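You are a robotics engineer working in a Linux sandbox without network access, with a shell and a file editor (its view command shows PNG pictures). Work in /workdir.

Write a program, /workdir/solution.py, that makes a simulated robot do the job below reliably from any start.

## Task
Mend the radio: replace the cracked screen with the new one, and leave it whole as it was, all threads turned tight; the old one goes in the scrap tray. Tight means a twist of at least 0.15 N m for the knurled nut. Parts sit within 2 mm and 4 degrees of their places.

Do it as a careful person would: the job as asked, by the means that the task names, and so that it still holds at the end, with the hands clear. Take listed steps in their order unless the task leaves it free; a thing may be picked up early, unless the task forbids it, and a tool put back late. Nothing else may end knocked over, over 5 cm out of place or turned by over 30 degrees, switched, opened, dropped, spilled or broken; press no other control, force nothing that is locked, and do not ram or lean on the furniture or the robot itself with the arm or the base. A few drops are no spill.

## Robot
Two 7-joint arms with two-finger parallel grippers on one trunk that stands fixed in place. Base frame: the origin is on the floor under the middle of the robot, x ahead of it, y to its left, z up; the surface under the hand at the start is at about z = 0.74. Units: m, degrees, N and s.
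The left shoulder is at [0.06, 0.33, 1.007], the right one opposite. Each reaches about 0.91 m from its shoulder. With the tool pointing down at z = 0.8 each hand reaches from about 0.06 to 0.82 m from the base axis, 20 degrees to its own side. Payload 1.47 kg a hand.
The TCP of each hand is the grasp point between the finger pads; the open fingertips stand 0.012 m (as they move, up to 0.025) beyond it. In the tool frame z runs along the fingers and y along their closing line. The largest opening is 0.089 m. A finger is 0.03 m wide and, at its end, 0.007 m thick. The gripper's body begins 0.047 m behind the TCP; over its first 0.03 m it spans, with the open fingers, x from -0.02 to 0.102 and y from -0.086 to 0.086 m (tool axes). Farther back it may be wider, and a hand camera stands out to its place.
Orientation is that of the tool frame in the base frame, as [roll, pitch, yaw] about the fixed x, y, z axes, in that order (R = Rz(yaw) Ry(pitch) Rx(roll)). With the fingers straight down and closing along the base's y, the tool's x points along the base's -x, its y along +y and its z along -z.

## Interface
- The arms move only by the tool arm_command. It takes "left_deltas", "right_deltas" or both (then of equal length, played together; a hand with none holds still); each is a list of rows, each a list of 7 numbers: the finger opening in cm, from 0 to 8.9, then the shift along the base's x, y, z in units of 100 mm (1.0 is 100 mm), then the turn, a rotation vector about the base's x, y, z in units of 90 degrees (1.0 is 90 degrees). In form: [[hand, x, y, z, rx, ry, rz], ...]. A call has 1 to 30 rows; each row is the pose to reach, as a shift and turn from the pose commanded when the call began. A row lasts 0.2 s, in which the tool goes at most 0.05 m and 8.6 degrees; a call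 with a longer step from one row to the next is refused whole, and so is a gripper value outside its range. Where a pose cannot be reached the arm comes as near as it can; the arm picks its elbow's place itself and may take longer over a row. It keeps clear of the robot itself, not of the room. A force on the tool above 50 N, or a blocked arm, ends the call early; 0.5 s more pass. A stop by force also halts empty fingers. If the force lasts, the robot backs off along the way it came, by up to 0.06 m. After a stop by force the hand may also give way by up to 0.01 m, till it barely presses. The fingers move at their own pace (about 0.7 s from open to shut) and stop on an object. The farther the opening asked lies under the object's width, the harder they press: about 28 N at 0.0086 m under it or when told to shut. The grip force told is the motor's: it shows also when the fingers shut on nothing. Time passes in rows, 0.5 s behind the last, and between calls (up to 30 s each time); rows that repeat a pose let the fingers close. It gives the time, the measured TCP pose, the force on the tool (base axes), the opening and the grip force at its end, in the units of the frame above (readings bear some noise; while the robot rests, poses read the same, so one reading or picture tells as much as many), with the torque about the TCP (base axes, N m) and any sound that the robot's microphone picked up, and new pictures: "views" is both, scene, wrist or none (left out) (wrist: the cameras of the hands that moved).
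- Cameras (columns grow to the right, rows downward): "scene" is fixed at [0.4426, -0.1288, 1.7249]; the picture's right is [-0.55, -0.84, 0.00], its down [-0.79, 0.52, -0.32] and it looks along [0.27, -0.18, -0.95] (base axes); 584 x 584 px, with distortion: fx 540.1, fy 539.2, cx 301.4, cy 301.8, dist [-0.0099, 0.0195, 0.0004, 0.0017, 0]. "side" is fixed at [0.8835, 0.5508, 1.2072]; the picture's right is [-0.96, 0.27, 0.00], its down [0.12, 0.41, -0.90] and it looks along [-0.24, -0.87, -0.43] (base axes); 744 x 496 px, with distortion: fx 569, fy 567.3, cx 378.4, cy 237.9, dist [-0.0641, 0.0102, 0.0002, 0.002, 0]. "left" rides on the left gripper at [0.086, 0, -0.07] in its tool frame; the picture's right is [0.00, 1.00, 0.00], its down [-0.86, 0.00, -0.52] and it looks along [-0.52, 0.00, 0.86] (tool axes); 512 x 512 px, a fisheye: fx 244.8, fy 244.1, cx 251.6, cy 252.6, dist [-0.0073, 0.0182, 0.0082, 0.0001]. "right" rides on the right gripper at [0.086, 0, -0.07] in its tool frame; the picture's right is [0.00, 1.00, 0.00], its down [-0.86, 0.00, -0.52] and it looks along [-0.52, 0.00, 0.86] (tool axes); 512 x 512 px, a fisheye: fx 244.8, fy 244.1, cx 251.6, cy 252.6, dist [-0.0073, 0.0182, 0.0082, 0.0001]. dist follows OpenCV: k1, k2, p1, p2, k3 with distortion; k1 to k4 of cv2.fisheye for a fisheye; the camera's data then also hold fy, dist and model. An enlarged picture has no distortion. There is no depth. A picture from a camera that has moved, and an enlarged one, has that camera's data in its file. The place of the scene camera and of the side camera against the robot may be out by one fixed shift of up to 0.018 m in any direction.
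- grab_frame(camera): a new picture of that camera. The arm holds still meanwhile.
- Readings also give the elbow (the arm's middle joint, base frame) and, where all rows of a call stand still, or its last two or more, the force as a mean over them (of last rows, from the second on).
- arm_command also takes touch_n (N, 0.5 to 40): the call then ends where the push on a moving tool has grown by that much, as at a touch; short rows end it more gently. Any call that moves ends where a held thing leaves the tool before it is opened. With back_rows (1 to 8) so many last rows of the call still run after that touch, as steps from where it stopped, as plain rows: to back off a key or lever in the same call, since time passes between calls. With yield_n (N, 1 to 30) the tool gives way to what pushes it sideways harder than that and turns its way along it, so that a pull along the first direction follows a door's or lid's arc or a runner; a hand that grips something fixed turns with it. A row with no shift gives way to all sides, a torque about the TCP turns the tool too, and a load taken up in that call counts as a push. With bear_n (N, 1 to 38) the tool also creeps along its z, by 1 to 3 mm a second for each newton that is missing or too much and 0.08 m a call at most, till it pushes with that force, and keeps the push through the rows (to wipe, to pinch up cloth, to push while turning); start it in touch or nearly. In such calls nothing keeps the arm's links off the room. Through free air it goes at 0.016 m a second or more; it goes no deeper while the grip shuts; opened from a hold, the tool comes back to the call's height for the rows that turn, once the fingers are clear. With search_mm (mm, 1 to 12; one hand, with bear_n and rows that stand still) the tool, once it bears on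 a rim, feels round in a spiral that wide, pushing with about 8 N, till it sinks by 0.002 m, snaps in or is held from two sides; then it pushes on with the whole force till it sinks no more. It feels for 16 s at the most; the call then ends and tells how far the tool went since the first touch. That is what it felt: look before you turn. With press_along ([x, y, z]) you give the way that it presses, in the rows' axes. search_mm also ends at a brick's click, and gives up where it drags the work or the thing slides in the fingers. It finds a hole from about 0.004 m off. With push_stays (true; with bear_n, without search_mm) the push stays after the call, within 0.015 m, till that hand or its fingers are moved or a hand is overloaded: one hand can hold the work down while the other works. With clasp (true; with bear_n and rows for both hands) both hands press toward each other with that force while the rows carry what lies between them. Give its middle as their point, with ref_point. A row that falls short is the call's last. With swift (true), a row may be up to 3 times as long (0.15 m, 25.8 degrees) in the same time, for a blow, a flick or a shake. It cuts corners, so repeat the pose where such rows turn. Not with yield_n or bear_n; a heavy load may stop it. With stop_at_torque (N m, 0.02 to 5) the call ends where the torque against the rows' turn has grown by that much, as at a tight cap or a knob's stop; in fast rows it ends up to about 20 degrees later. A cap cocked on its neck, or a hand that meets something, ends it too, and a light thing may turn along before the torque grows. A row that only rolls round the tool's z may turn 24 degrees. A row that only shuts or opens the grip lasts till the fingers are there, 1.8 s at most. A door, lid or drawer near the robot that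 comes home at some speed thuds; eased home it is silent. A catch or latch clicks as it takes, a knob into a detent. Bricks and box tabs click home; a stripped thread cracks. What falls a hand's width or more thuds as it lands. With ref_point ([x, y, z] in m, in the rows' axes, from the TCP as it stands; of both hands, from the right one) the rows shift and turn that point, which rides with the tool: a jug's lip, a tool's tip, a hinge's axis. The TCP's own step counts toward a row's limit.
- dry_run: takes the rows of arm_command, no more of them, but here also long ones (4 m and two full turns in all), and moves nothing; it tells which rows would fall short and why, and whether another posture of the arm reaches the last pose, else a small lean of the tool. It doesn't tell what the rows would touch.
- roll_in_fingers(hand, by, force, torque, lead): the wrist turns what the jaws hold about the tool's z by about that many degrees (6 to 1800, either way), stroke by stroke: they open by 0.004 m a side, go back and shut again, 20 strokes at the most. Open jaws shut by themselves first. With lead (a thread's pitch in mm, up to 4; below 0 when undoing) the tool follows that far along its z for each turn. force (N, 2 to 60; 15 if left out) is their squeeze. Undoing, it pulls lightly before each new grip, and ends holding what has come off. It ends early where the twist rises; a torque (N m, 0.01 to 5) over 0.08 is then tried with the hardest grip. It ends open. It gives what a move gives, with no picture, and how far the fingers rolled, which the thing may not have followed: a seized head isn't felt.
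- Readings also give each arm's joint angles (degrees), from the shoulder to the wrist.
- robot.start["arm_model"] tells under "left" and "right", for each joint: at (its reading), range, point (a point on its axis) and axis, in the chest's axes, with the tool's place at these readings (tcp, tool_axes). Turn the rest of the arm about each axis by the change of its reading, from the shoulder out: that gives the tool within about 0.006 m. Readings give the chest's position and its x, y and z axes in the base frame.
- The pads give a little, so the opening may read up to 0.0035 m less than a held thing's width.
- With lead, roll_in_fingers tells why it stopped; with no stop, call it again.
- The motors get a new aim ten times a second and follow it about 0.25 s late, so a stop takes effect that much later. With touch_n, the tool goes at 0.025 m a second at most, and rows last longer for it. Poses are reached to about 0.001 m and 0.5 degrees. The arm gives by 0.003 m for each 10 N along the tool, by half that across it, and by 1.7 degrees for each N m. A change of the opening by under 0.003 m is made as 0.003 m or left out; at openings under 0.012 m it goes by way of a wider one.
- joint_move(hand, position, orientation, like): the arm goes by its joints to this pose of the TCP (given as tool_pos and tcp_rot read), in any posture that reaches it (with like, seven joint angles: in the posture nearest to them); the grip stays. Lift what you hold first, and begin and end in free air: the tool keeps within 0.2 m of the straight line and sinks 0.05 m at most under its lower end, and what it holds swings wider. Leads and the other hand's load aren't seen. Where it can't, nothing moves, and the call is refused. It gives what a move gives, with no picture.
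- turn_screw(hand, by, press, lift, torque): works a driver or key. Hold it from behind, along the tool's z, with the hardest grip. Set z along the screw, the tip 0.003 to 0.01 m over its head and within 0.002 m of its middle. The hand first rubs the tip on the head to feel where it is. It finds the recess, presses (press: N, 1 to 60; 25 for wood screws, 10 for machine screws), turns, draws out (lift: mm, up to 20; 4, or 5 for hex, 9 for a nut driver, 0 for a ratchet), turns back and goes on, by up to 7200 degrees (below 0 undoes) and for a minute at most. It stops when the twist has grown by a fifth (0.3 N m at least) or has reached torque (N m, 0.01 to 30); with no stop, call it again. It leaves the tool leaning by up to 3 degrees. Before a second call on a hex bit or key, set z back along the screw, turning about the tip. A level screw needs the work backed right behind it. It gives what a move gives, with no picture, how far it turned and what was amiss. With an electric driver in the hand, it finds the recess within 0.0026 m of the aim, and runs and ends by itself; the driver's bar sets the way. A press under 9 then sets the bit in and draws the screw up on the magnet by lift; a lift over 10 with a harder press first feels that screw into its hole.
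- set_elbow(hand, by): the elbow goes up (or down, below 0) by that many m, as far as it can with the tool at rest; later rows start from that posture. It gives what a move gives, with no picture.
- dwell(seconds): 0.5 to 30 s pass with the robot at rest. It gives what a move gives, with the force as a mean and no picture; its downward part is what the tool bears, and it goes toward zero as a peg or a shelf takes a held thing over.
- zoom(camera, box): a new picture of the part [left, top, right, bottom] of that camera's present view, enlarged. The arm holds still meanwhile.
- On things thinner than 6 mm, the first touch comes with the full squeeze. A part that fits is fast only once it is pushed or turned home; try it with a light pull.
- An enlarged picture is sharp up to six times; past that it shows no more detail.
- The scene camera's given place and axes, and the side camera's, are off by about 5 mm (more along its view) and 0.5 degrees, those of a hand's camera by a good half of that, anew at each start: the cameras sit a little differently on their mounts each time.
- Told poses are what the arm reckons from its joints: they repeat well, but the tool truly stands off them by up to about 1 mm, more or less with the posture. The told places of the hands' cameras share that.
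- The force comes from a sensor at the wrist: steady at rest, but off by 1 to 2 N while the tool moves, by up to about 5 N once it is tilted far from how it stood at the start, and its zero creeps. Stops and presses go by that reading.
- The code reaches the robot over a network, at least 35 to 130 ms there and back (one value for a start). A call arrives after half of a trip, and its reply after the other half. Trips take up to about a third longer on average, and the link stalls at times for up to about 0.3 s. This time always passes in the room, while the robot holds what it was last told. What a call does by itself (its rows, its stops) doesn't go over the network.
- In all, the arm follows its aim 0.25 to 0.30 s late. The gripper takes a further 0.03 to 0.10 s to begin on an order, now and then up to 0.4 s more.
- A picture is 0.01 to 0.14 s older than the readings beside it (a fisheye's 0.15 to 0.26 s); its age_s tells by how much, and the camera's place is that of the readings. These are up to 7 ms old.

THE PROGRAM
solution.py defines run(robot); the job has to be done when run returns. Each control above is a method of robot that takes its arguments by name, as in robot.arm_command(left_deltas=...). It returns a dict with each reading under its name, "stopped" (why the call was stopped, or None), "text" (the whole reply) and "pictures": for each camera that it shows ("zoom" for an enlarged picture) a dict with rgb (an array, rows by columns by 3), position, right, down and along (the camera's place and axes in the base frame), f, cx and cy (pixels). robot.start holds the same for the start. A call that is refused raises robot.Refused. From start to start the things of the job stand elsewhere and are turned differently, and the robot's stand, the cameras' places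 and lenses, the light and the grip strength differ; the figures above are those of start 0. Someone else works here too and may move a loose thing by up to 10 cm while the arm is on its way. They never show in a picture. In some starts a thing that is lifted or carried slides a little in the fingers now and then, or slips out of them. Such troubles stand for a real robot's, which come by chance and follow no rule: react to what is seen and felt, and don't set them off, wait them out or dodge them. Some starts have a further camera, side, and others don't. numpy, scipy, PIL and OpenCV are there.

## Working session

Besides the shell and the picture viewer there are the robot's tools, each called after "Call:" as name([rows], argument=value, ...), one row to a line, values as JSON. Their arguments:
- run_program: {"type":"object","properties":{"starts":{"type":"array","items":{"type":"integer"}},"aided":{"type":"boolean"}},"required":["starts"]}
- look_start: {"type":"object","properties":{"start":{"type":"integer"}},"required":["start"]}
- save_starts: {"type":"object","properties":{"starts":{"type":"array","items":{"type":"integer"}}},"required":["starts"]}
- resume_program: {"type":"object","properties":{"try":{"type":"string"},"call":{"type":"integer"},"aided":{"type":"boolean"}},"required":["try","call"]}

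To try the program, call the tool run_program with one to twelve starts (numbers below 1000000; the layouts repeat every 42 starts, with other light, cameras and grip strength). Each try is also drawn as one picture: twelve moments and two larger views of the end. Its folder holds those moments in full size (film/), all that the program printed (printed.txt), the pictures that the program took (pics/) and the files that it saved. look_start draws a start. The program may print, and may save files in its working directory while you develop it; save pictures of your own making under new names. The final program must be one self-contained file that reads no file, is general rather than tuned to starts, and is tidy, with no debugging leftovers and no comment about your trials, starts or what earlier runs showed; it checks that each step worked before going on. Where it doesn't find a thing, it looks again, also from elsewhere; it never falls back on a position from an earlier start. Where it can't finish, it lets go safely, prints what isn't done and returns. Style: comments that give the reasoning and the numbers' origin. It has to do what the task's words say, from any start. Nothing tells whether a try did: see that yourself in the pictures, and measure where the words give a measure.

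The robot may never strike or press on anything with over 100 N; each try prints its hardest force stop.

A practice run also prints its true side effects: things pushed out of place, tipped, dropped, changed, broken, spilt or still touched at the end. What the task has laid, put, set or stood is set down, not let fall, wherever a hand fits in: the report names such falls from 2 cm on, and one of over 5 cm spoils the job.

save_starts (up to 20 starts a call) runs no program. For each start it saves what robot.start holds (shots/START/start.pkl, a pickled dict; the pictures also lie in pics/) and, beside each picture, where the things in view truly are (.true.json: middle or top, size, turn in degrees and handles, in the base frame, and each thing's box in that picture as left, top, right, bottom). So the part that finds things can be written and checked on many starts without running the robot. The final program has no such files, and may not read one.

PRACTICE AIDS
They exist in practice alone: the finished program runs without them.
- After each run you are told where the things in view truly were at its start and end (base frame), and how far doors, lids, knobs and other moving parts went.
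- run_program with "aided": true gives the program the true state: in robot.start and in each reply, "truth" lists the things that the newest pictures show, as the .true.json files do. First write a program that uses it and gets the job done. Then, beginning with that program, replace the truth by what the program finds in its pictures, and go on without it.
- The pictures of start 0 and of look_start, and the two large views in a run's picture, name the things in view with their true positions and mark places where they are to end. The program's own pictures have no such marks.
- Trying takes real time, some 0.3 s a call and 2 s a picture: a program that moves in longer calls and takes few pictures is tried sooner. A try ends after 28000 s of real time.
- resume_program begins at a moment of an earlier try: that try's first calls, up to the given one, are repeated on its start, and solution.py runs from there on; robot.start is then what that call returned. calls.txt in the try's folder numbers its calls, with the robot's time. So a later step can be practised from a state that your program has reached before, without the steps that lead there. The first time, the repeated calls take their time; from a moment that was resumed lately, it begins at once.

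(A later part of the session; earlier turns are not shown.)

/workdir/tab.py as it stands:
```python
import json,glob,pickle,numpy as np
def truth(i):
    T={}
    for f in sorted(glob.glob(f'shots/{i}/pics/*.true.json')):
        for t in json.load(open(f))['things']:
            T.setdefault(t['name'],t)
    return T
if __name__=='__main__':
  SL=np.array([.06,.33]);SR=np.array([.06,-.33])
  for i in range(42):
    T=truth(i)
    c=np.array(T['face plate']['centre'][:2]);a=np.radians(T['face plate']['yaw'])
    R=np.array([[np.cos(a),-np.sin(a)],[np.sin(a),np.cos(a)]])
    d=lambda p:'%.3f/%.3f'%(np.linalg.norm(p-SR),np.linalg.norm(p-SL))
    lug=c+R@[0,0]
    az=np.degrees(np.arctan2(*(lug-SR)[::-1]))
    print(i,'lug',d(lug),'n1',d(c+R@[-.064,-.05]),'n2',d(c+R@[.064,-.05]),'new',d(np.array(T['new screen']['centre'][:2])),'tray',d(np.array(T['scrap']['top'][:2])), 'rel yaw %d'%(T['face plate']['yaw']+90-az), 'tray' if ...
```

```bash
cd /workdir && cat dev/e13.py; echo ------; cat dev/e12.py; echo -----; cat dev/e11.py; echo; cat dev/geo6.py; cat mont.py
```

```text
def run(robot):
    b=Bot(robot); h='right'
    yaw=-63.2; R=rz(yaw); c=np.array([.6153,-.3267,.74])
    def box(ctr,r):
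        p,Rt=b.pose(h); al=np.array([-.5194,0,.8545]); dn=np.array([-.8545,0,-.5194])
        pic=dict(position=p+Rt@[.086,0,-.07],right=Rt[:,1],down=Rt@dn,along=Rt@al,f=244.8,cx=251.6,cy=252.6,model='fisheye',dist=[0,0,0,0])
        a=np.linspace(0,6.28,24); uv=project(pic,ctr+np.c_[np.cos(a),np.sin(a),0*a]*r); lo,hi=uv.min(0),uv.max(0); m=(lo+hi)/2; s=max(hi-lo)/2
        return np.clip([*(m-s),*(m+s)],0,512)
    def top(tag,ctr,r,H,yaws,off=.086,twice=False):
        for k,a in enumerate(yaws):
            b.go(h,ctr+[0,0,H-.07]-rz(a)@[off,0,0],a)
            if twice: b.pic(h,tag+'early%d'%k,box(ctr,r))
            b.rel(h,[0,0,0],hold=2); b.pic(h,tag+str(k),box(ctr,r))
    def lift(d):
        for k in range(4): r=b.rel(h,[0,0,d/4],step=.01,hold=1)
        b.show(h,'lifted')
    Y=np.array([-90,0,90,180])+yaw+90-25
    top('A',c+[0,0,.042],.12,.19,Y,twice=True)
    top('Ar',c+[0,0,.042],.12,.19,Y[::-1],off=0)
    top('N',np.array([.46,-.219,.754]),.03,.14,[-60,60])
    top('S',np.array([.694,-.12,.759]),.045,.14,[-20,70])
    top('T',np.array([.789,.009,.765]),.09,.2,[25],off=.15)
    lug=c+R@[0,.004,0]
    b.go(h,lug+[0,0,.13],yaw+90,grip=.035)
    b.move(h,lug+[0,0,.070],step=.02); b.setgrip(h,0); b.show(h,'grip'); b.pic(h,'plg',[96,60,416,380]); lift(.056)
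    b.pic(h,'plh',[96,60,416,380]); b.pic(h,'plf'); b.truth('face plate','radio body')
    pk=np.array([.53,-.57,.74])
    b.move(h,pk+[0,0,.126]); b.move(h,pk+[0,0,.055],step=.02)
    b.move(h,pk+[0,0,.035],step=.003,touch_n=3); b.show(h,'down'); b.setgrip(h,.035)
    b.rel(h,[0,0,.09])
    top('B',pk+[0,0,.016],.12,.19,[-100,0,80])
    top('C',c+[0,0,.03],.12,.19,[90,0,-90])
    fr=c+R@[0,-.046,0]
    top('Fr',fr+[0,0,.043],.05,.14,[-63,27,117])
    b.go(h,fr+[0,0,.11],yaw+180,grip=.062)
    b.move(h,fr+[0,0,.052],step=.02); b.setgrip(h,0); b.show(h,'grip'); b.pic(h,'frg',[156,190,346,380]); lift(.05); b.pic(h,'frh',[156,190,346,380])
    pk=np.array([.56,-.15,.74])
    b.move(h,pk+[0,0,.11]); b.move(h,pk+[0,0,.04],step=.02)
    b.move(h,pk+[0,0,.015],step=.003,touch_n=3); b.show(h,'down'); b.setgrip(h,.062)
    b.rel(h,[0,0,.07])
    top('D',pk+[0,0,.0175],.05,.14,[117,27,-63])
    top('E',fr+[0,0,.04],.045,.14,[-63,27,117])
    b.go(h,fr+[0,0,.11],yaw+180,grip=.05)
    b.move(h,fr+[0,0,.053],step=.02); b.setgrip(h,0); b.show(h,'grip'); b.pic(h,'scg',[166,200,336,370]); lift(.05); b.pic(h,'sch',[166,200,336,370])
    pk=np.array([.56,-.04,.74])
    b.move(h,pk+[0,0,.11]); b.move(h,pk+[0,0,.045],step=.02)
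    b.move(h,pk+[0,0,.015],step=.003,touch_n=3); b.show(h,'down'); b.setgrip(h,.05)
    b.rel(h,[0,0,.07])
    top('G',c+[0,0,.03],.12,.19,Y[::-1])
    pk=np.array([.46,-.2193,.74])
    b.go(h,pk+[0,0,.11],27,grip=.04); b.move(h,pk+[0,0,.028],step=.02); b.setgrip(h,.01); b.show(h,'grip'); b.pic(h,'ng',[196,230,306,340]); lift(.04); b.pic(h,'nh',[196,230,306,340])
    b.move(h,pk+[0,0,.015],step=.003,touch_n=3); b.show(h,'down'); b.setgrip(h,.04); b.rel(h,[0,0,.07])
------
def run(robot):
    b=Bot(robot); h='right'
    p0=np.array([.57,-.35,.90]); b.go(h,p0,30)
    def rep(tag):
        p,R=b.pose(h); c,Rc=b.cmd[h]
        print(tag,'cmd',np.round((c-p0)*1000,2),'meas',np.round((p-p0)*1000,2),'rot',b.st[h+'_tcp_rot'],'cmdyaw %.2f'%np.degrees(np.arctan2(Rc[1,0],Rc[0,0])),b.st[h+'_joint angles'],'t',b.st['clock'])
    for ax in range(3):
        for k in range(12):
            d=np.zeros(3); d[ax]=.0003*k
            b.move(h,p0+d); rep('ax%d'%ax)
    for k in range(10):
        b.move(h,p0,down(30+.2*k)); rep('yaw')
    for k in range(8):
        b.move(h,p0,Rot.from_rotvec([0,.2*k,0],degrees=True).as_matrix()@down(30)); rep('pitch')
    for k in range(8):
        b.move(h,p0+[0,0,.02],down(30)); b.move(h,p0+[.0003*k,0,0],hold=3); rep('from above')
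    for k in range(8):
        b.move(h,p0+[0,0,.02],down(30)); b.move(h,p0+[.0003*k,0,0],step=.003,touch_n=3); rep('touch mode')
    for k in range(8):
        b.move(h,p0+[.0003*k,0,0],yield_n=5); rep('yield mode'); print(b.st['text'].split('chest axes')[1][60:300])
-----
def run(robot):
    b=Bot(robot); h='right'
    b.pic('scene','s0'); b.truth('radio body','face plate','screen frame','cracked screen')
    yaw=-63; R=rz(yaw); c=np.array([.6143,-.3264,.74])
    def loc(ref): return (R.T@(b.pose(h)[0]-ref))*1000
    def lift(d):
        for k in range(4):
            r=b.rel(h,[0,0,d/4],step=.01,hold=1); b.show(h,'lift %s'%r['stopped'])
    lug=c+R@[0,.004,0]
    b.go(h,lug+[0,0,.11],yaw+90,grip=.035)
    b.move(h,lug+[0,0,.070],step=.02); b.setgrip(h,0); b.show(h,'grip'); lift(.056)
    b.pic(h,'pl0',[106,100,406,400]); b.truth('face plate','radio body')
    # plate tests
    for off in [(0,0,0),(.001,0,0),(.002,0,0),(.0035,0,0),(0,.002,0),(0,-.002,0),(0,0,2)]:
        p=lug+R@[off[0],off[1],0]
        b.move(h,p+[0,0,.105],down(yaw+90+off[2]))
        b.move(h,p+[0,0,.066],step=.004,touch_n=3); b.show(h,'PLATE touch %s'%(off,)); print('     local',loc(lug))
        if b.pose(h)[0][2]>.8115:
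            b.rows(h,[(0,[0,0,0],[0,0,0])]*10,bear_n=4); b.show(h,'   bear'); print('     local',loc(lug))
        b.move(h,b.cmd[h][0]*[1,1,0]+[0,0,.85],step=.008)
    b.move(h,lug+[0,0,.126],down(yaw+90)); b.pic(h,'pl1',[106,100,406,400]); b.truth('face plate','radio body')
    pk=np.array([.53,-.57,.74])
    b.move(h,pk+[0,0,.126]); b.move(h,pk+[0,0,.055],step=.02)
    b.move(h,pk+[0,0,.035],step=.003,touch_n=3); b.show(h,'down'); b.setgrip(h,.035)
    b.rel(h,[0,0,.09])
    fr=c+R@[0,-.046,0]
    b.go(h,fr+[0,0,.11],yaw+180,grip=.062); b.pic(h,'fr0',[156,150,356,350]); b.truth('radio body','screen frame','cracked screen')
    b.move(h,fr+[0,0,.052],step=.02); b.setgrip(h,0); b.show(h,'grip'); lift(.03)
    for off in [(0,0,0),(.001,0,0),(.002,0,0),(.003,0,0),(-.002,0,0),(0,.001,0),(0,.002,0),(0,-.002,0),(0,0,3)]:
        p=fr+R@[off[0],off[1],0]
        b.move(h,p+[0,0,.074],down(yaw+180+off[2]))
        b.move(h,p+[0,0,.048],step=.003,touch_n=3); b.show(h,'FRAME touch %s'%(off,)); print('     local',loc(fr))
        if b.pose(h)[0][2]>.7935:
            b.rows(h,[(0,[0,0,0],[0,0,0])]*10,bear_n=4); b.show(h,'   bear'); print('     local',loc(fr))
        b.move(h,b.cmd[h][0]*[1,1,0]+[0,0,.815],step=.008)
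    b.move(h,fr+[0,0,.11],down(yaw+180)); b.pic(h,'fr2',[146,170,366,390]); b.truth('radio body','screen frame','cracked screen')
    pk=np.array([.56,-.15,.74])
    b.move(h,pk+[0,0,.11]); b.move(h,pk+[0,0,.04],step=.02)
    b.move(h,pk+[0,0,.015],step=.003,touch_n=3); b.show(h,'down'); b.setgrip(h,.062)
    b.rel(h,[0,0,.07])
    b.go(h,fr+[0,0,.11],yaw+180,grip=.05); b.pic(h,'sc0',[156,150,356,350]); b.truth('radio body','cracked screen')
    b.move(h,fr+[0,0,.053],step=.02); b.setgrip(h,0); b.show(h,'grip'); lift(.016)
    for off in [(0,0,0),(.001,0,0),(.002,0,0),(.003,0,0),(-.002,0,0),(0,.001,0),(0,.002,0),(0,-.002,0),(0,0,3)]:
        p=fr+R@[off[0],off[1],0]
        b.move(h,p+[0,0,.064],down(yaw+180+off[2]))
        b.move(h,p+[0,0,.049],step=.002,touch_n=3); b.show(h,'SCREEN touch %s'%(off,)); print('     local',loc(fr))
        if b.pose(h)[0][2]>.7945:
            b.rows(h,[(0,[0,0,0],[0,0,0])]*10,bear_n=4); b.show(h,'   bear'); print('     local',loc(fr))
        b.move(h,b.cmd[h][0]*[1,1,0]+[0,0,.805],step=.008)
    b.pic(h,'sc1',[146,170,366,390]); b.truth('radio body','cracked screen')
    p=fr+R@[.002,.002,0]
    b.move(h,p+[0,0,.064],down(yaw+180)); b.move(h,p+[0,0,.048],step=.002,touch_n=3); b.show(h,'touch')
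    b.rows(h,[(0,[0,0,0],[0,0,0])]*5,bear_n=5,search_mm=4); b.show(h,'   search'); print('     local',loc(fr))
    b.pic(h,'sc2',[146,170,366,390]); b.truth('radio body','cracked screen')
    b.setgrip(h,.05); b.move(h,fr+[0,0,.11]); b.pic(h,'sc3',[146,170,366,390]); b.truth('radio body','cracked screen')

from geo import *
D='runs/019_start0/'
mount=np.array([ 0.28,-0.08,0.78,-0.31,-0.,-0.01])*RADIANS
exec(open('dev/geo2.py').read().split("def loopfit")[1].split("print('plate')")[0].join(["def loopfit",""]).replace('fit([v],','fit(v,').replace('wall=loop.wall','others=loop.others,bare=loop.bare'))
T=pose(.6143,-.3262,.766,-63); B=shifted(T,[0,0,-.026])
print('body'); dims(['G0','G1','G2','G3','C0','C1','C2']+['runs/011_start0/%s.pkl'%n for n in('G0','G1','G2','G3')],BODY,B,loops=BODY.loops+[Loop((22,4.5),0,21,BRASS,at=(0,-46))],free=(1,1,1,1,0))
print('frame'); dims(['Fr0','Fr1','Fr2'],FRAME,B@pose(0,-.046,.026),free=(1,1,1,1,0))
print('frame'); dims(['D0','D1','D2'],FRAME,pose(.5605,-.1505,.74,-63),free=(1,1,1,1,0))
ims=[]
for n,sh,P0 in (('frg',FRAME,B@pose(0,-.046,.026)),('frh',FRAME,B@pose(0,-.046,.076)),('runs/011_start0/D0',FRAME,pose(.5605,-.1505,.74,-63)),('runs/011_start0/G2',BODY,B)):
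    v=load((n if '/' in n else D+n)+'.pkl',mount)
    for loose in((3,3,0,0,0,3),(3,3,3,3,3,3)):
        P,q=fit(v,sh,P0,loose); print(n,'in tool',show(inv(v.tool)@P),'| world',show(P),'%.2f'%q)
    ims.append(overlay(v,[(sh,P)],2))
cv2.imwrite('v/m.png',np.vstack([np.hstack(ims[:2]),np.hstack(ims[2:])]))
import sys,cv2,numpy as np,glob
def mont(files,out='v/m.png',cols=3,size=512):
    ims=[]
    for f in files:
        i=cv2.imread(f)
        k=size/max(i.shape[:2]); i=cv2.resize(i,None,fx=k,fy=k,interpolation=cv2.INTER_AREA if k<1 else cv2.INTER_CUBIC)
        i=cv2.copyMakeBorder(i,0,size-i.shape[0],0,size-i.shape[1],0)
        cv2.putText(i,f.split('/')[-1][:-4],(5,20),0,.6,(0,255,255),2); ims.append(i)
    while len(ims)%cols: ims.append(ims[0]*0)
    cv2.imwrite(out,np.vstack([np.hstack(ims[j:j+cols]) for j in range(0,len(ims),cols)]))
if __name__=='__main__':
    mont(sys.argv[3:],cols=int(sys.argv[1]),size=int(sys.argv[2]))
```

View /workdir/start0/pics/000_scene.png

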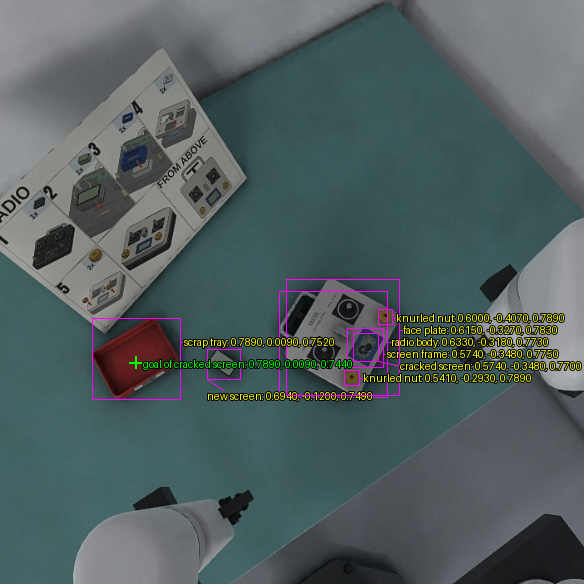

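```bash
cd /workdir && python tab.py; cat start0/pics/000_scene.true.json 2>/dev/null | head -80; ls start0 start0/pics shots/0 shots/0/pics
```

```text
0 lug 0.555/0.860 n1 0.483/0.787 n2 0.545/0.913 new 0.668/0.777 tray 0.804/0.797 rel yaw 26 tray
1 lug 0.467/0.847 n1 0.387/0.788 n2 0.479/0.915 new 0.514/0.533 tray 0.611/0.738 rel yaw 42 tray
2 lug 0.393/0.795 n1 0.380/0.719 n2 0.325/0.793 new 0.537/0.689 tray 0.720/0.746 rel yaw -22 tray
3 lug 0.701/0.904 n1 0.635/0.825 n2 0.678/0.943 new 0.473/0.610 tray 0.848/0.797 rel yaw 18 fixed?
4 lug 0.583/0.745 n1 0.626/0.709 n2 0.505/0.689 new 0.615/0.612 tray 0.755/0.708 rel yaw -66 tray
5 lug 0.565/0.825 n1 0.567/0.760 n2 0.487/0.800 new 0.535/0.630 tray 0.551/0.474 rel yaw -35 tray
6 lug 0.533/0.716 n1 0.555/0.656 n2 0.451/0.683 new 0.612/0.621 tray 0.760/0.608 rel yaw -50 tray
7 lug 0.514/0.680 n1 0.579/0.665 n2 0.452/0.609 new 0.550/0.409 tray 0.767/0.646 rel yaw -89 fixed?
8 lug 0.514/0.719 n1 0.469/0.639 n2 0.468/0.755 new 0.663/0.693 tray 0.437/0.443 rel yaw 0 tray
9 lug 0.636/0.879 n1 0.559/0.811 n2 0.638/0.939 new 0.590/0.656 tray 0.838/0.702 rel yaw 35 tray
10 lug 0.596/0.826 n1 0.558/0.745 n2 0.541/0.840 new 0.667/0.682 tray 0.827/0.825 rel yaw -6 fixed?
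11 lug 0.621/0.799 n1 0.656/0.761 n2 0.540/0.744 new 0.783/0.789 tray 0.884/0.661 rel yaw -60 fixed?
12 lug 0.394/0.532 n1 0.380/0.455 n2 0.326/0.577 new 0.542/0.446 tray 0.660/0.637 rel yaw -22 tray
13 lug 0.630/0.740 n1 0.611/0.662 n2 0.562/0.741 new 0.578/0.398 tray 0.731/0.606 rel yaw -21 tray
14 lug 0.638/0.998 n1 0.561/0.958 n2 0.685/1.076 new 0.656/0.849 tray 0.602/0.694 rel yaw 70 tray
15 lug 0.605/0.822 n1 0.527/0.759 n2 0.608/0.887 new 0.691/0.703 tray 0.940/0.817 rel yaw 36 fixed?
16 lug 0.616/0.791 n1 0.546/0.719 n2 0.601/0.846 new 0.405/0.684 tray 0.620/0.493 rel yaw 23 tray
17 lug 0.461/0.658 n1 0.435/0.577 n2 0.399/0.686 new 0.636/0.799 tray 0.720/0.586 rel yaw -14 tray
18 lug 0.694/0.896 n1 0.665/0.819 n2 0.633/0.894 new 0.602/0.603 tray 0.792/0.791 rel yaw -13 tray
19 lug 0.604/0.790 n1 0.523/0.752 n2 0.635/0.868 new 0.436/0.723 tray 0.628/0.574 rel yaw 57 tray
20 lug 0.600/0.795 n1 0.603/0.729 n2 0.522/0.771 new 0.614/0.615 tray 0.810/0.724 rel yaw -35 tray
21 lug 0.590/0.864 n1 0.628/0.833 n2 0.510/0.802 new 0.714/0.788 tray 0.727/0.656 rel yaw -62 tray
22 lug 0.700/0.881 n1 0.656/0.801 n2 0.651/0.895 new 0.799/0.798 tray 0.848/0.647 rel yaw -2 tray
23 lug 0.628/0.925 n1 0.560/0.846 n2 0.609/0.966 new 0.655/0.791 tray 0.651/0.634 rel yaw 20 tray
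24 lug 0.495/0.671 n1 0.439/0.597 n2 0.461/0.724 new 0.670/0.656 tray 0.715/0.533 rel yaw 9 tray
25 lug 0.504/0.599 n1 0.577/0.588 n2 0.453/0.526 new 0.726/0.591 tray 0.625/0.457 rel yaw -99 tray
26 lug 0.716/0.891 n1 0.678/0.812 n2 0.660/0.897 new 0.588/0.752 tray 0.686/0.673 rel yaw -7 tray
27 lug 0.565/0.685 n1 0.549/0.605 n2 0.496/0.693 new 0.417/0.526 tray 0.694/0.510 rel yaw -22 tray
28 lug 0.692/0.806 n1 0.681/0.734 n2 0.619/0.791 new 0.707/0.663 tray 0.906/0.785 rel yaw -26 fixed?
29 lug 0.625/0.703 n1 0.656/0.653 n2 0.544/0.659 new 0.657/0.516 tray 0.830/0.550 rel yaw -56 tray
30 lug 0.665/0.995 n1 0.665/0.940 n2 0.588/0.956 new 0.416/0.718 tray 0.658/0.741 rel yaw -34 fixed?
31 lug 0.555/0.615 n1 0.569/0.544 n2 0.475/0.601 new 0.783/0.864 tray 0.730/0.559 rel yaw -43 tray
32 lug 0.571/0.768 n1 0.559/0.693 n2 0.500/0.763 new 0.758/0.710 tray 0.682/0.557 rel yaw -25 tray
33 lug 0.656/0.860 n1 0.671/0.808 n2 0.575/0.818 new 0.491/0.694 tray 0.800/0.759 rel yaw -45 fixed?
34 lug 0.553/0.813 n1 0.479/0.745 n2 0.548/0.873 new 0.513/0.604 tray 0.781/0.587 rel yaw 29 tray
35 lug 0.496/0.783 n1 0.424/0.715 n2 0.487/0.843 new 0.678/0.758 tray 0.607/0.525 rel yaw 26 tray
36 lug 0.577/0.670 n1 0.639/0.652 n2 0.511/0.602 new 0.725/0.645 tray 0.818/0.520 rel yaw -84 tray
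37 lug 0.481/0.736 n1 0.454/0.655 n2 0.421/0.755 new 0.594/0.697 tray 0.886/0.857 rel yaw -13 tray
38 lug 0.600/0.780 n1 0.606/0.715 n2 0.521/0.754 new 0.728/0.693 tray 0.591/0.543 rel yaw -38 tray
39 lug 0.478/0.768 n1 0.470/0.692 n2 0.406/0.763 new 0.570/0.606 tray 0.692/0.768 rel yaw -26 tray
40 lug 0.469/0.733 n1 0.434/0.652 n2 0.414/0.760 new 0.604/0.509 tray 0.688/0.814 rel yaw -7 tray
41 lug 0.582/0.747 n1 0.535/0.666 n2 0.536/0.779 new 0.417/0.635 tray 0.666/0.472 rel yaw 0 tray
shots/0:
pics
start.pkl

shots/0/pics:
000_left.json
000_left.png
000_left.true.json
000_right.json
000_right.png
000_right.true.json
000_scene.json
000_scene.png
000_scene.true.json
000_side.json
000_side.png
000_side.true.json

start0:
pics

start0/pics:
000_left.json
000_left.png
000_right.json
000_right.png
000_scene.json
000_scene.png
000_side.json
000_side.png
```

```bash
cd /workdir && cut -c1-150 runs/018_start0/printed.txt | head -90
```

```text
ax0 cmd [0. 0. 0.] meas [0.3 0.3 0.1] rot [179.9, 0.2, 30.0] cmdyaw 30.00 [-57.0, 22.2, 60.4, 112.8, -23.0, 58.2, -15.9] t 7.8
ax0 cmd [0.3 0.  0. ] meas [0.3 0.3 0.1] rot [180.0, 0.2, 30.0] cmdyaw 30.00 [-57.0, 22.2, 60.4, 112.8, -23.0, 58.2, -15.9] t 8.7
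ax0 cmd [0.6 0.  0. ] meas [0.3 0.3 0.1] rot [180.0, 0.2, 30.0] cmdyaw 30.00 [-57.0, 22.2, 60.4, 112.8, -23.0, 58.2, -15.9] t 9.6
ax0 cmd [0.9 0.  0. ] meas [ 1.2 -0.1  0.1] rot [180.0, 0.2, 30.0] cmdyaw 30.00 [-56.9, 22.4, 60.3, 112.6, -23.1, 58.2, -15.9] t 10.4
ax0 cmd [1.2 0.  0. ] meas [ 1.1 -0.1  0.1] rot [179.9, 0.2, 30.0] cmdyaw 30.00 [-56.9, 22.4, 60.3, 112.6, -23.1, 58.2, -15.9] t 11.3
ax0 cmd [1.5 0.  0. ] meas [1.9 0.4 0. ] rot [179.9, 0.2, 30.0] cmdyaw 30.00 [-56.7, 22.5, 60.2, 112.4, -23.2, 58.3, -15.7] t 12.2
ax0 cmd [1.8 0.  0. ] meas [1.8 0.5 0. ] rot [180.0, 0.2, 30.0] cmdyaw 30.00 [-56.7, 22.5, 60.2, 112.5, -23.2, 58.3, -15.7] t 13.0
ax0 cmd [2.1 0.  0. ] meas [2.4 0.1 0.3] rot [180.0, 0.2, 30.0] cmdyaw 30.00 [-56.5, 22.7, 60.1, 112.2, -23.3, 58.4, -15.7] t 13.9
ax0 cmd [2.4 0.  0. ] meas [2.4 0.1 0.3] rot [179.9, 0.2, 30.0] cmdyaw 30.00 [-56.5, 22.7, 60.1, 112.3, -23.3, 58.4, -15.7] t 14.8
ax0 cmd [2.7 0.  0. ] meas [2.4 0.1 0.3] rot [180.0, 0.2, 30.0] cmdyaw 30.00 [-56.5, 22.7, 60.1, 112.2, -23.3, 58.4, -15.7] t 15.7
ax0 cmd [3. 0. 0.] meas [2.4 0.1 0.3] rot [180.0, 0.2, 30.0] cmdyaw 30.00 [-56.5, 22.7, 60.1, 112.2, -23.3, 58.4, -15.7] t 16.5
ax0 cmd [3.3 0.  0. ] meas [3.9 0.3 0.3] rot [180.0, 0.2, 30.0] cmdyaw 30.00 [-56.2, 23.0, 59.9, 111.9, -23.5, 58.5, -15.6] t 17.4
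ax1 cmd [0. 0. 0.] meas [-0.2  0.4  0.1] rot [179.9, 0.2, 30.0] cmdyaw 30.00 [-57.1, 22.0, 60.4, 113.0, -22.8, 58.0, -16.0] t 18.2
ax1 cmd [0.  0.3 0. ] meas [0.  0.1 0.2] rot [180.0, 0.2, 30.0] cmdyaw 30.00 [-57.1, 22.1, 60.4, 112.9, -22.8, 58.1, -16.0] t 19.1
ax1 cmd [0.  0.6 0. ] meas [0.6 0.9 0.1] rot [179.9, 0.2, 30.0] cmdyaw 30.00 [-56.8, 22.2, 60.3, 112.8, -22.9, 58.1, -15.8] t 20.1
ax1 cmd [0.  0.9 0. ] meas [0.6 1.  0.1] rot [180.0, 0.2, 30.0] cmdyaw 30.00 [-56.9, 22.2, 60.3, 112.8, -22.9, 58.1, -15.9] t 21.0
ax1 cmd [0.  1.2 0. ] meas [0.6 1.  0.1] rot [180.0, 0.2, 30.0] cmdyaw 30.00 [-56.9, 22.2, 60.3, 112.8, -22.9, 58.1, -15.9] t 21.8
ax1 cmd [0.  1.5 0. ] meas [0.6 1.  0.1] rot [180.0, 0.2, 30.0] cmdyaw 30.00 [-56.9, 22.2, 60.3, 112.8, -22.9, 58.1, -15.9] t 22.7
ax1 cmd [0.  1.8 0. ] meas [-0.1  2.3  0.1] rot [179.9, 0.2, 30.0] cmdyaw 30.00 [-56.8, 22.1, 60.4, 112.9, -22.9, 58.1, -15.7] t 23.6
ax1 cmd [0.  2.1 0. ] meas [-0.1  1.9  0. ] rot [180.0, 0.2, 30.0] cmdyaw 30.00 [-56.8, 22.1, 60.4, 112.9, -22.9, 58.1, -15.8] t 24.4
ax1 cmd [0.  2.4 0. ] meas [-0.1  1.9  0. ] rot [180.0, 0.2, 30.0] cmdyaw 30.00 [-56.8, 22.1, 60.3, 112.9, -22.9, 58.1, -15.8] t 25.3
ax1 cmd [0.  2.7 0. ] meas [0.7 2.8 0.1] rot [179.9, 0.2, 30.0] cmdyaw 30.00 [-56.6, 22.2, 60.3, 112.7, -23.0, 58.1, -15.6] t 26.2
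ax1 cmd [0. 3. 0.] meas [0.6 2.9 0.1] rot [180.0, 0.2, 30.0] cmdyaw 30.00 [-56.6, 22.2, 60.3, 112.7, -22.9, 58.1, -15.6] t 27.0
ax1 cmd [0.  3.3 0. ] meas [0.6 2.9 0.1] rot [180.0, 0.2, 30.0] cmdyaw 30.00 [-56.6, 22.2, 60.3, 112.7, -22.9, 58.1, -15.6] t 27.9
ax2 cmd [0. 0. 0.] meas [ 0.3  0.5 -0.1] rot [180.0, 0.2, 30.0] cmdyaw 30.00 [-56.9, 22.2, 60.3, 112.8, -22.9, 58.1, -16.0] t 28.8
ax2 cmd [0.  0.  0.3] meas [ 0.4  0.4 -0.1] rot [179.9, 0.2, 30.0] cmdyaw 30.00 [-56.9, 22.2, 60.2, 112.8, -22.9, 58.1, -16.0] t 29.6
ax2 cmd [0.  0.  0.6] meas [0.2 0.2 1. ] rot [180.0, 0.2, 30.0] cmdyaw 30.00 [-56.9, 22.0, 60.3, 112.7, -22.7, 58.2, -16.0] t 30.5
ax2 cmd [0.  0.  0.9] meas [0.2 0.1 0.9] rot [180.0, 0.2, 30.0] cmdyaw 30.00 [-56.9, 22.1, 60.3, 112.7, -22.7, 58.2, -16.0] t 31.4
ax2 cmd [0.  0.  1.2] meas [0.2 0.1 0.9] rot [180.0, 0.2, 30.0] cmdyaw 30.00 [-56.9, 22.1, 60.3, 112.7, -22.7, 58.2, -16.0] t 32.3
ax2 cmd [0.  0.  1.5] meas [0.2 0.3 1.8] rot [180.0, 0.2, 30.0] cmdyaw 30.00 [-57.0, 22.0, 60.4, 112.7, -22.6, 58.3, -16.1] t 33.3
ax2 cmd [0.  0.  1.8] meas [0.3 0.2 2. ] rot [180.0, 0.2, 30.0] cmdyaw 30.00 [-57.0, 22.0, 60.4, 112.7, -22.6, 58.3, -16.1] t 34.2
ax2 cmd [0.  0.  2.1] meas [0.3 0.2 2. ] rot [180.0, 0.2, 30.0] cmdyaw 30.00 [-57.0, 22.0, 60.4, 112.7, -22.6, 58.3, -16.1] t 35.0
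ax2 cmd [0.  0.  2.4] meas [0.3 0.2 2. ] rot [180.0, 0.2, 30.0] cmdyaw 30.00 [-57.0, 22.0, 60.4, 112.7, -22.6, 58.3, -16.1] t 35.9
ax2 cmd [0.  0.  2.7] meas [0.2 0.5 3.2] rot [180.0, 0.2, 30.0] cmdyaw 30.00 [-57.1, 21.8, 60.5, 112.6, -22.5, 58.5, -16.2] t 36.8
ax2 cmd [0. 0. 3.] meas [0.2 0.4 3.1] rot [180.0, 0.2, 30.0] cmdyaw 30.00 [-57.0, 21.9, 60.5, 112.6, -22.5, 58.5, -16.2] t 37.7
ax2 cmd [0.  0.  3.3] meas [0.2 0.4 3.1] rot [180.0, 0.2, 30.0] cmdyaw 30.00 [-57.0, 21.9, 60.5, 112.6, -22.5, 58.5, -16.2] t 38.6
yaw cmd [0. 0. 0.] meas [ 0.5  0.  -0.2] rot [179.9, 0.2, 30.0] cmdyaw 30.00 [-56.8, 22.2, 60.1, 112.8, -22.9, 58.1, -16.0] t 39.4
yaw cmd [0. 0. 0.] meas [ 0.5  0.2 -0.1] rot [180.0, 0.2, 30.0] cmdyaw 30.20 [-56.8, 22.1, 60.2, 112.8, -22.8, 58.1, -16.0] t 40.3
yaw cmd [0. 0. 0.] meas [0.7 0.7 0. ] rot [-179.8, -0.3, 30.6] cmdyaw 30.40 [-57.4, 22.0, 60.6, 113.1, -22.4, 57.5, -16.9] t 41.2
yaw cmd [0. 0. 0.] meas [ 0.5  0.2 -0.2] rot [-179.8, -0.2, 30.5] cmdyaw 30.60 [-57.4, 22.0, 60.5, 113.1, -22.5, 57.6, -16.8] t 42.0
yaw cmd [0. 0. 0.] meas [ 0.5  0.2 -0.2] rot [-179.8, -0.2, 30.5] cmdyaw 30.80 [-57.4, 22.0, 60.5, 113.1, -22.5, 57.6, -16.8] t 42.9
yaw cmd [0. 0. 0.] meas [ 0.5  0.2 -0.1] rot [-179.8, -0.2, 31.0] cmdyaw 31.00 [-57.5, 22.1, 60.6, 113.1, -22.5, 57.6, -17.3] t 43.8
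yaw cmd [0. 0. 0.] meas [ 0.5  0.2 -0.2] rot [-179.8, -0.2, 31.0] cmdyaw 31.20 [-57.5, 22.1, 60.6, 113.1, -22.5, 57.6, -17.3] t 44.7
yaw cmd [0. 0. 0.] meas [ 0.5  0.2 -0.1] rot [-179.8, -0.2, 31.5] cmdyaw 31.40 [-57.5, 22.1, 60.7, 113.1, -22.6, 57.6, -17.7] t 45.5
yaw cmd [0. 0. 0.] meas [ 0.5  0.2 -0.2] rot [-179.8, -0.2, 31.5] cmdyaw 31.60 [-57.5, 22.1, 60.7, 113.1, -22.6, 57.6, -17.8] t 46.4
yaw cmd [0. 0. 0.] meas [ 0.5  0.2 -0.2] rot [-179.8, -0.2, 31.5] cmdyaw 31.80 [-57.5, 22.1, 60.7, 113.1, -22.6, 57.6, -17.8] t 47.3
pitch cmd [0. 0. 0.] meas [ 0.5  0.2 -0.2] rot [-179.8, -0.2, 30.0] cmdyaw 30.00 [-57.2, 21.9, 60.3, 113.1, -22.3, 57.5, -16.4] t 48.2
pitch cmd [0. 0. 0.] meas [ 0.3 -0.3 -0.1] rot [179.9, 0.3, 30.0] cmdyaw 30.00 [-56.7, 22.1, 60.0, 112.8, -22.8, 58.1, -16.0] t 49.1
pitch cmd [0. 0. 0.] meas [0.4 0.1 0. ] rot [179.9, 0.2, 30.0] cmdyaw 30.00 [-56.7, 22.1, 60.0, 112.8, -22.8, 58.0, -16.0] t 50.0
pitch cmd [0. 0. 0.] meas [0.6 0.1 0.1] rot [-179.6, 0.4, 30.0] cmdyaw 30.00 [-56.5, 22.5, 59.9, 112.3, -22.6, 58.7, -16.2] t 50.8
pitch cmd [0. 0. 0.] meas [0.5 0.1 0. ] rot [-179.6, 0.4, 30.0] cmdyaw 30.00 [-56.5, 22.5, 59.9, 112.3, -22.6, 58.7, -16.2] t 51.7
pitch cmd [0. 0. 0.] meas [ 0.5  0.6 -0.2] rot [-179.4, 1.1, 30.0] cmdyaw 30.00 [-55.8, 23.0, 59.5, 111.5, -22.9, 59.8, -15.9] t 52.6
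pitch cmd [0. 0. 0.] meas [0.6 0.3 0. ] rot [-179.4, 1.1, 30.0] cmdyaw 30.01 [-55.8, 23.0, 59.5, 111.5, -22.9, 59.8, -15.9] t 53.4
pitch cmd [0. 0. 0.] meas [ 0.5  0.3 -0.1] rot [-179.4, 1.1, 30.0] cmdyaw 30.01 [-55.8, 23.0, 59.5, 111.5, -22.9, 59.8, -15.9] t 54.3
from above cmd [0. 0. 0.] meas [0.2 0.3 0.2] rot [179.9, 0.0, 30.0] cmdyaw 30.00 [-57.7, 22.4, 61.1, 113.0, -23.3, 57.9, -15.7] t 56.8
from above cmd [0.3 0.  0. ] meas [ 0.   0.6 -0.3] rot [179.9, 0.0, 30.0] cmdyaw 30.00 [-57.3, 22.1, 60.6, 113.1, -22.9, 57.7, -15.9] t 59.1
from above cmd [0.6 0.  0. ] meas [ 0.9 -0.1 -0.3] rot [179.9, 0.0, 30.0] cmdyaw 30.00 [-56.8, 22.0, 60.0, 113.0, -22.6, 57.7, -16.1] t 61.5
from above cmd [0.9 0.  0. ] meas [ 1.   0.5 -0.3] rot [179.9, 0.0, 30.0] cmdyaw 30.00 [-57.4, 22.5, 60.8, 112.8, -23.3, 57.9, -15.6] t 63.8
from above cmd [1.2 0.  0. ] meas [1.3 0.3 0.3] rot [179.9, 0.0, 30.0] cmdyaw 30.00 [-57.0, 22.2, 60.4, 112.8, -23.0, 57.9, -15.9] t 66.1
from above cmd [1.5 0.  0. ] meas [ 1.4  0.1 -0.2] rot [179.9, 0.0, 30.0] cmdyaw 30.00 [-56.6, 22.0, 59.9, 112.8, -22.7, 57.8, -16.1] t 68.7
from above cmd [1.8 0.  0. ] meas [1.7 0.  0.1] rot [179.9, 0.0, 30.0] cmdyaw 30.00 [-57.4, 22.7, 61.0, 112.6, -23.6, 58.1, -15.5] t 71.0
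from above cmd [2.1 0.  0. ] meas [2.6 0.4 0.2] rot [179.9, 0.0, 30.0] cmdyaw 30.00 [-56.9, 22.6, 60.4, 112.5, -23.3, 58.1, -15.7] t 73.3
touch mode cmd [0. 0. 0.] meas [ 0.3 -0.3  0. ] rot [179.9, 0.0, 30.0] cmdyaw 30.00 [-57.1, 21.9, 60.2, 113.1, -22.6, 57.7, -16.2] t 76.3
touch mode cmd [0.3 0.  0. ] meas [ 0.9  0.5 -0.1] rot [179.9, 0.0, 30.0] cmdyaw 30.00 [-57.5, 22.5, 60.9, 112.9, -23.3, 57.9, -15.7] t 79.2
touch mode cmd [0.6 0.  0. ] meas [ 1.  -0.3  0.1] rot [179.9, 0.0, 30.0] cmdyaw 30.00 [-57.1, 22.3, 60.4, 112.8, -23.0, 57.9, -15.9] t 82.1
touch mode cmd [0.9 0.  0. ] meas [ 1.7  0.1 -0.2] rot [179.9, 0.0, 30.0] cmdyaw 30.00 [-56.6, 22.1, 59.8, 112.7, -22.7, 57.8, -16.1] t 85.1
touch mode cmd [1.2 0.  0. ] meas [ 1.6  0.1 -0.3] rot [179.9, 0.0, 30.0] cmdyaw 30.00 [-57.4, 22.8, 61.0, 112.6, -23.6, 58.1, -15.5] t 88.0
touch mode cmd [1.5 0.  0. ] meas [1.9 0.2 0.4] rot [179.9, 0.0, 30.0] cmdyaw 30.00 [-57.1, 22.5, 60.5, 112.6, -23.2, 58.1, -15.7] t 91.0
touch mode cmd [1.8 0.  0. ] meas [ 2.1 -0.3  0.6] rot [179.9, 0.0, 30.0] cmdyaw 30.00 [-56.7, 22.3, 60.1, 112.6, -22.9, 58.0, -16.0] t 93.9
touch mode cmd [2.1 0.  0. ] meas [ 2.2 -0.3 -0.2] rot [179.9, 0.0, 30.0] cmdyaw 30.00 [-57.3, 22.8, 60.8, 112.5, -23.6, 58.2, -15.5] t 96.8
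yield mode cmd [0. 0. 0.] meas [ 0.  -0.2  0. ] rot [179.9, 0.0, 30.0] cmdyaw 30.00 [-57.9, 22.3, 61.2, 113.2, -23.2, 57.8, -15.7] t 97.7

yield mode cmd [0.3 0.  0. ] meas [-0.1  0.  -0.1] rot [179.9, 0.0, 30.0] cmdyaw 30.00 [-57.8, 22.3, 61.2, 113.2, -23.2, 57.8, -15.7] t 98.6

yield mode cmd [0.6 0.  0. ] meas [ 0.6 -0.6 -0.2] rot [179.9, 0.0, 30.0] cmdyaw 30.00 [-57.7, 22.5, 61.0, 112.9, -23.3, 57.9, -15.7] t 99.5

yield mode cmd [0.9 0.  0. ] meas [ 1.1  0.3 -0.3] rot [179.9, 0.0, 30.0] cmdyaw 30.00 [-57.4, 22.6, 60.9, 112.8, -23.4, 58.0, -15.6] t 100.3

yield mode cmd [1.2 0.  0. ] meas [ 1.   0.3 -0.3] rot [179.9, 0.0, 30.0] cmdyaw 30.00 [-57.5, 22.6, 60.9, 112.8, -23.4, 58.0, -15.6] t 101.2

yield mode cmd [1.5 0.  0. ] meas [ 2.1 -0.3 -0.2] rot [179.9, 0.0, 30.0] cmdyaw 30.00 [-57.3, 22.8, 60.8, 112.6, -23.5, 58.1, -15.5] t 102.1

yield mode cmd [1.8 0.  0. ] meas [ 2.2 -0.2 -0.1] rot [179.9, 0.0, 30.0] cmdyaw 30.00 [-57.3, 22.7, 60.8, 112.6, -23.5, 58.1, -15.5] t 102.9

yield mode cmd [2.1 0.  0. ] meas [ 2.2 -0.2 -0.1] rot [179.9, 0.0, 30.0] cmdyaw 30.00 [-57.3, 22.7, 60.8, 112.6, -23.5, 58.1, -15.5] t 103.8
```

```bash
cd /workdir && for r in 013 014 015 016; do echo == $r; wc -l runs/${r}_start0/printed.txt; done; cat dev/e10.py; cut -c1-190 runs/016_start0/printed.txt | tail -120
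```

```text
== 013
47 runs/013_start0/printed.txt
== 014
46 runs/014_start0/printed.txt
== 015
26 runs/015_start0/printed.txt
== 016
41 runs/016_start0/printed.txt
def run(robot):
    b=Bot(robot); h='right'
    b.pic(h,'t'); b.truth('knurled nut','radio body')
    n=np.array([t['centre'] for t in b.st['truth'] if t['name']=='knurled nut' and t['centre'][1]>-.35][0]); n[2]=.74
    b.go(h,n+[0,0,.11],27,grip=.04); b.roll(h,b.st['right_joint angles'][6]+150)
    b.move(h,n+[0,0,.072],step=.02)
    for i in range(4):
        b.setgrip(h,.01); b.roll(h,-300); b.show(h,'turned'); b.setgrip(h,.036); b.roll(h,300); b.rel(h,[0,0,-.0006])
    b.setgrip(h,.01)
    def nut():
        b.pic(h,'t0',[176,200,336,360]); return [(t['centre'][2],t['yaw']) for t in b.st['truth'] if t['name']=='knurled nut' and t['centre'][1]>-.35]
    for j in range(36):
        r=b.roll(h,-6,hold=1); m=[b.st['right_moment'][2]]; ex=r['text'].split('chest axes')[1].split('\n')[1:]
        for q in range(3):
            r=b.upd(robot.dwell(seconds=.5)); m.append(b.st['right_moment'][2]); ex+=r['text'].split('chest axes')[1].split('\n')[1:]
        print((j+1)*6,m,nut(),r['right_mean force'],r['right_grip_width'],ex,[k for k in r if k not in robot.start and 'mean' not in k])
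    b.setgrip(h,.036); b.rel(h,[0,0,.05])
   truth [('radio body', [0.631, -0.317, 0.773], -64.0, 0), ('knurled nut', [0.54, -0.29, 0.792], 44.0, 0), ('knurled nut', [0.596, -0.405, 0.789], 124.0, 0)]
turned t=448.5 [0.5403, -0.2901, 0.8114] [179.8, 0.0, -137.3] F [0.8, -0.1, -1.7] M [-0.04, 0.09, -0.01] w 0.0248 27.8 j7 142.8 | 
turned t=459.6 [0.541, -0.2898, 0.8106] [179.6, 0.1, -137.2] F [0.9, 0.2, -0.1] M [-0.02, 0.09, 0.01] w 0.0248 27.5 j7 142.4 | 
turned t=470.2 [0.5405, -0.2903, 0.81] [179.6, 0.0, -137.2] F [0.8, 1.1, -0.1] M [-0.11, 0.08, 0.03] w 0.0241 27.7 j7 142.5 | 
turned t=480.6 [0.5402, -0.2908, 0.8097] [179.6, 0.2, -137.1] F [1.6, 0.2, -1.5] M [-0.06, 0.06, 0.02] w 0.0248 27.4 j7 142.2 | 
6 [0.01, 0.01, 0.0, 0.0] [(0.789, -82.0)] [-1.73, -1.91, 0.7] 0.0248 [] []
12 [0.01, 0.0, 0.03, 0.03] [(0.789, -88.0)] [-1.85, -1.89, 0.44] 0.0248 [] []
18 [0.01, 0.01, 0.02, 0.02] [(0.789, -94.0)] [-1.78, -2.13, 0.87] 0.0248 [] []
24 [0.01, 0.01, 0.01, 0.02] [(0.789, -100.0)] [-1.7, -1.72, 0.88] 0.0248 [] []
30 [0.01, 0.0, 0.03, -0.01] [(0.789, -106.0)] [-1.69, -2.05, 0.42] 0.0248 [] []
36 [0.01, 0.02, 0.0, 0.0] [(0.789, -112.0)] [-1.8, -2.05, 0.7] 0.0248 [] []
42 [0.02, 0.01, 0.01, 0.01] [(0.789, -118.0)] [-1.62, -1.85, 0.9] 0.0248 [] []
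48 [0.03, 0.0, 0.02, 0.03] [(0.789, -124.0)] [-1.57, -2.43, 0.77] 0.0248 [] []
54 [0.05, 0.01, 0.02, 0.03] [(0.789, -130.0)] [-1.42, -1.9, 0.84] 0.0248 [] []
60 [0.07, 0.04, 0.03, 0.02] [(0.789, -136.0)] [0.41, 0.49, 0.18] 0.0248 [] []
66 [0.04, 0.04, 0.06, 0.04] [(0.789, -142.0)] [0.21, 0.3, 0.27] 0.0248 [] []
72 [0.12, 0.06, 0.03, 0.05] [(0.789, -148.0)] [0.82, 0.34, 0.36] 0.0248 [] []
78 [0.2, 0.05, 0.07, 0.05] [(0.789, -152.0)] [0.58, 1.28, 0.54] 0.0248 [] []
84 [0.09, 0.02, 0.04, -0.01] [(0.789, -152.0)] [-2.22, -1.83, 0.54] 0.0248 [] []
90 [0.02, 0.02, -0.02, -0.02] [(0.789, -152.0)] [0.23, 2.14, 0.38] 0.0248 [] []
96 [-0.03, 0.01, -0.02, 0.01] [(0.789, -152.0)] [-1.61, -2.39, 0.86] 0.0241 [] []
102 [0.24, 0.16, 0.02, 0.06] [(0.789, -154.0)] [1.5, 1.66, 0.53] 0.0241 [] []
108 [0.26, 0.05, 0.07, 0.07] [(0.789, -159.0)] [0.65, 0.5, 0.3] 0.0241 [] []
114 [0.3, 0.13, 0.04, 0.06] [(0.789, -164.0)] [0.67, -0.05, 0.4] 0.0241 [] []
120 [0.25, 0.11, 0.09, 0.19] [(0.789, -165.0)] [0.76, -0.3, 0.29] 0.0244 [] []
126 [0.1, 0.0, 0.1, 0.15] [(0.789, -165.0)] [2.07, 0.53, 0.03] 0.0248 [] []
132 [0.17, -0.04, -0.04, 0.05] [(0.789, -165.0)] [-1.0, -0.05, 0.25] 0.0248 [] []
138 [0.01, -0.08, -0.01, -0.03] [(0.789, -165.0)] [1.3, 0.2, 0.23] 0.0248 [] []
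144 [-0.03, -0.15, -0.04, -0.05] [(0.789, -165.0)] [-0.26, -0.21, 0.03] 0.0241 [] []
150 [0.23, 0.23, 0.16, 0.16] [(0.789, -165.0)] [0.41, 1.1, 0.34] 0.0241 [] []
156 [0.21, 0.14, 0.03, 0.19] [(0.789, -166.0)] [0.45, -0.03, 0.13] 0.0244 [] []
162 [0.16, 0.21, 0.16, 0.09] [(0.789, -167.0)] [0.66, 0.95, 0.08] 0.0248 [] []
168 [0.12, -0.01, -0.06, 0.01] [(0.789, -167.0)] [-2.26, 1.74, -0.03] 0.0248 [] []
174 [0.1, 0.01, 0.03, -0.04] [(0.789, -167.0)] [-0.19, 0.39, 0.14] 0.0248 [] []
180 [0.07, 0.02, -0.01, -0.03] [(0.79, -166.0)] [-2.33, 1.29, -0.28] 0.0244 [] []
186 [0.21, 0.2, 0.09, 0.12] [(0.789, -167.0)] [0.5, 0.71, -0.81] 0.0237 [] []
192 [0.37, 0.28, 0.2, 0.18] [(0.79, -169.0)] [-0.87, 2.1, -0.34] 0.0241 [] []
198 [0.25, 0.19, 0.14, 0.13] [(0.79, -170.0)] [1.03, 0.82, -1.11] 0.0244 [] []
204 [0.24, 0.16, 0.11, 0.08] [(0.79, -170.0)] [-0.21, 1.31, -0.76] 0.0248 [] []
210 [0.16, 0.11, 0.07, 0.06] [(0.791, -170.0)] [-0.13, 1.06, -0.81] 0.0248 [] []
216 [0.08, 0.04, 0.0, -0.02] [(0.79, -176.0)] [0.48, 0.23, -1.09] 0.0248 [] []
```

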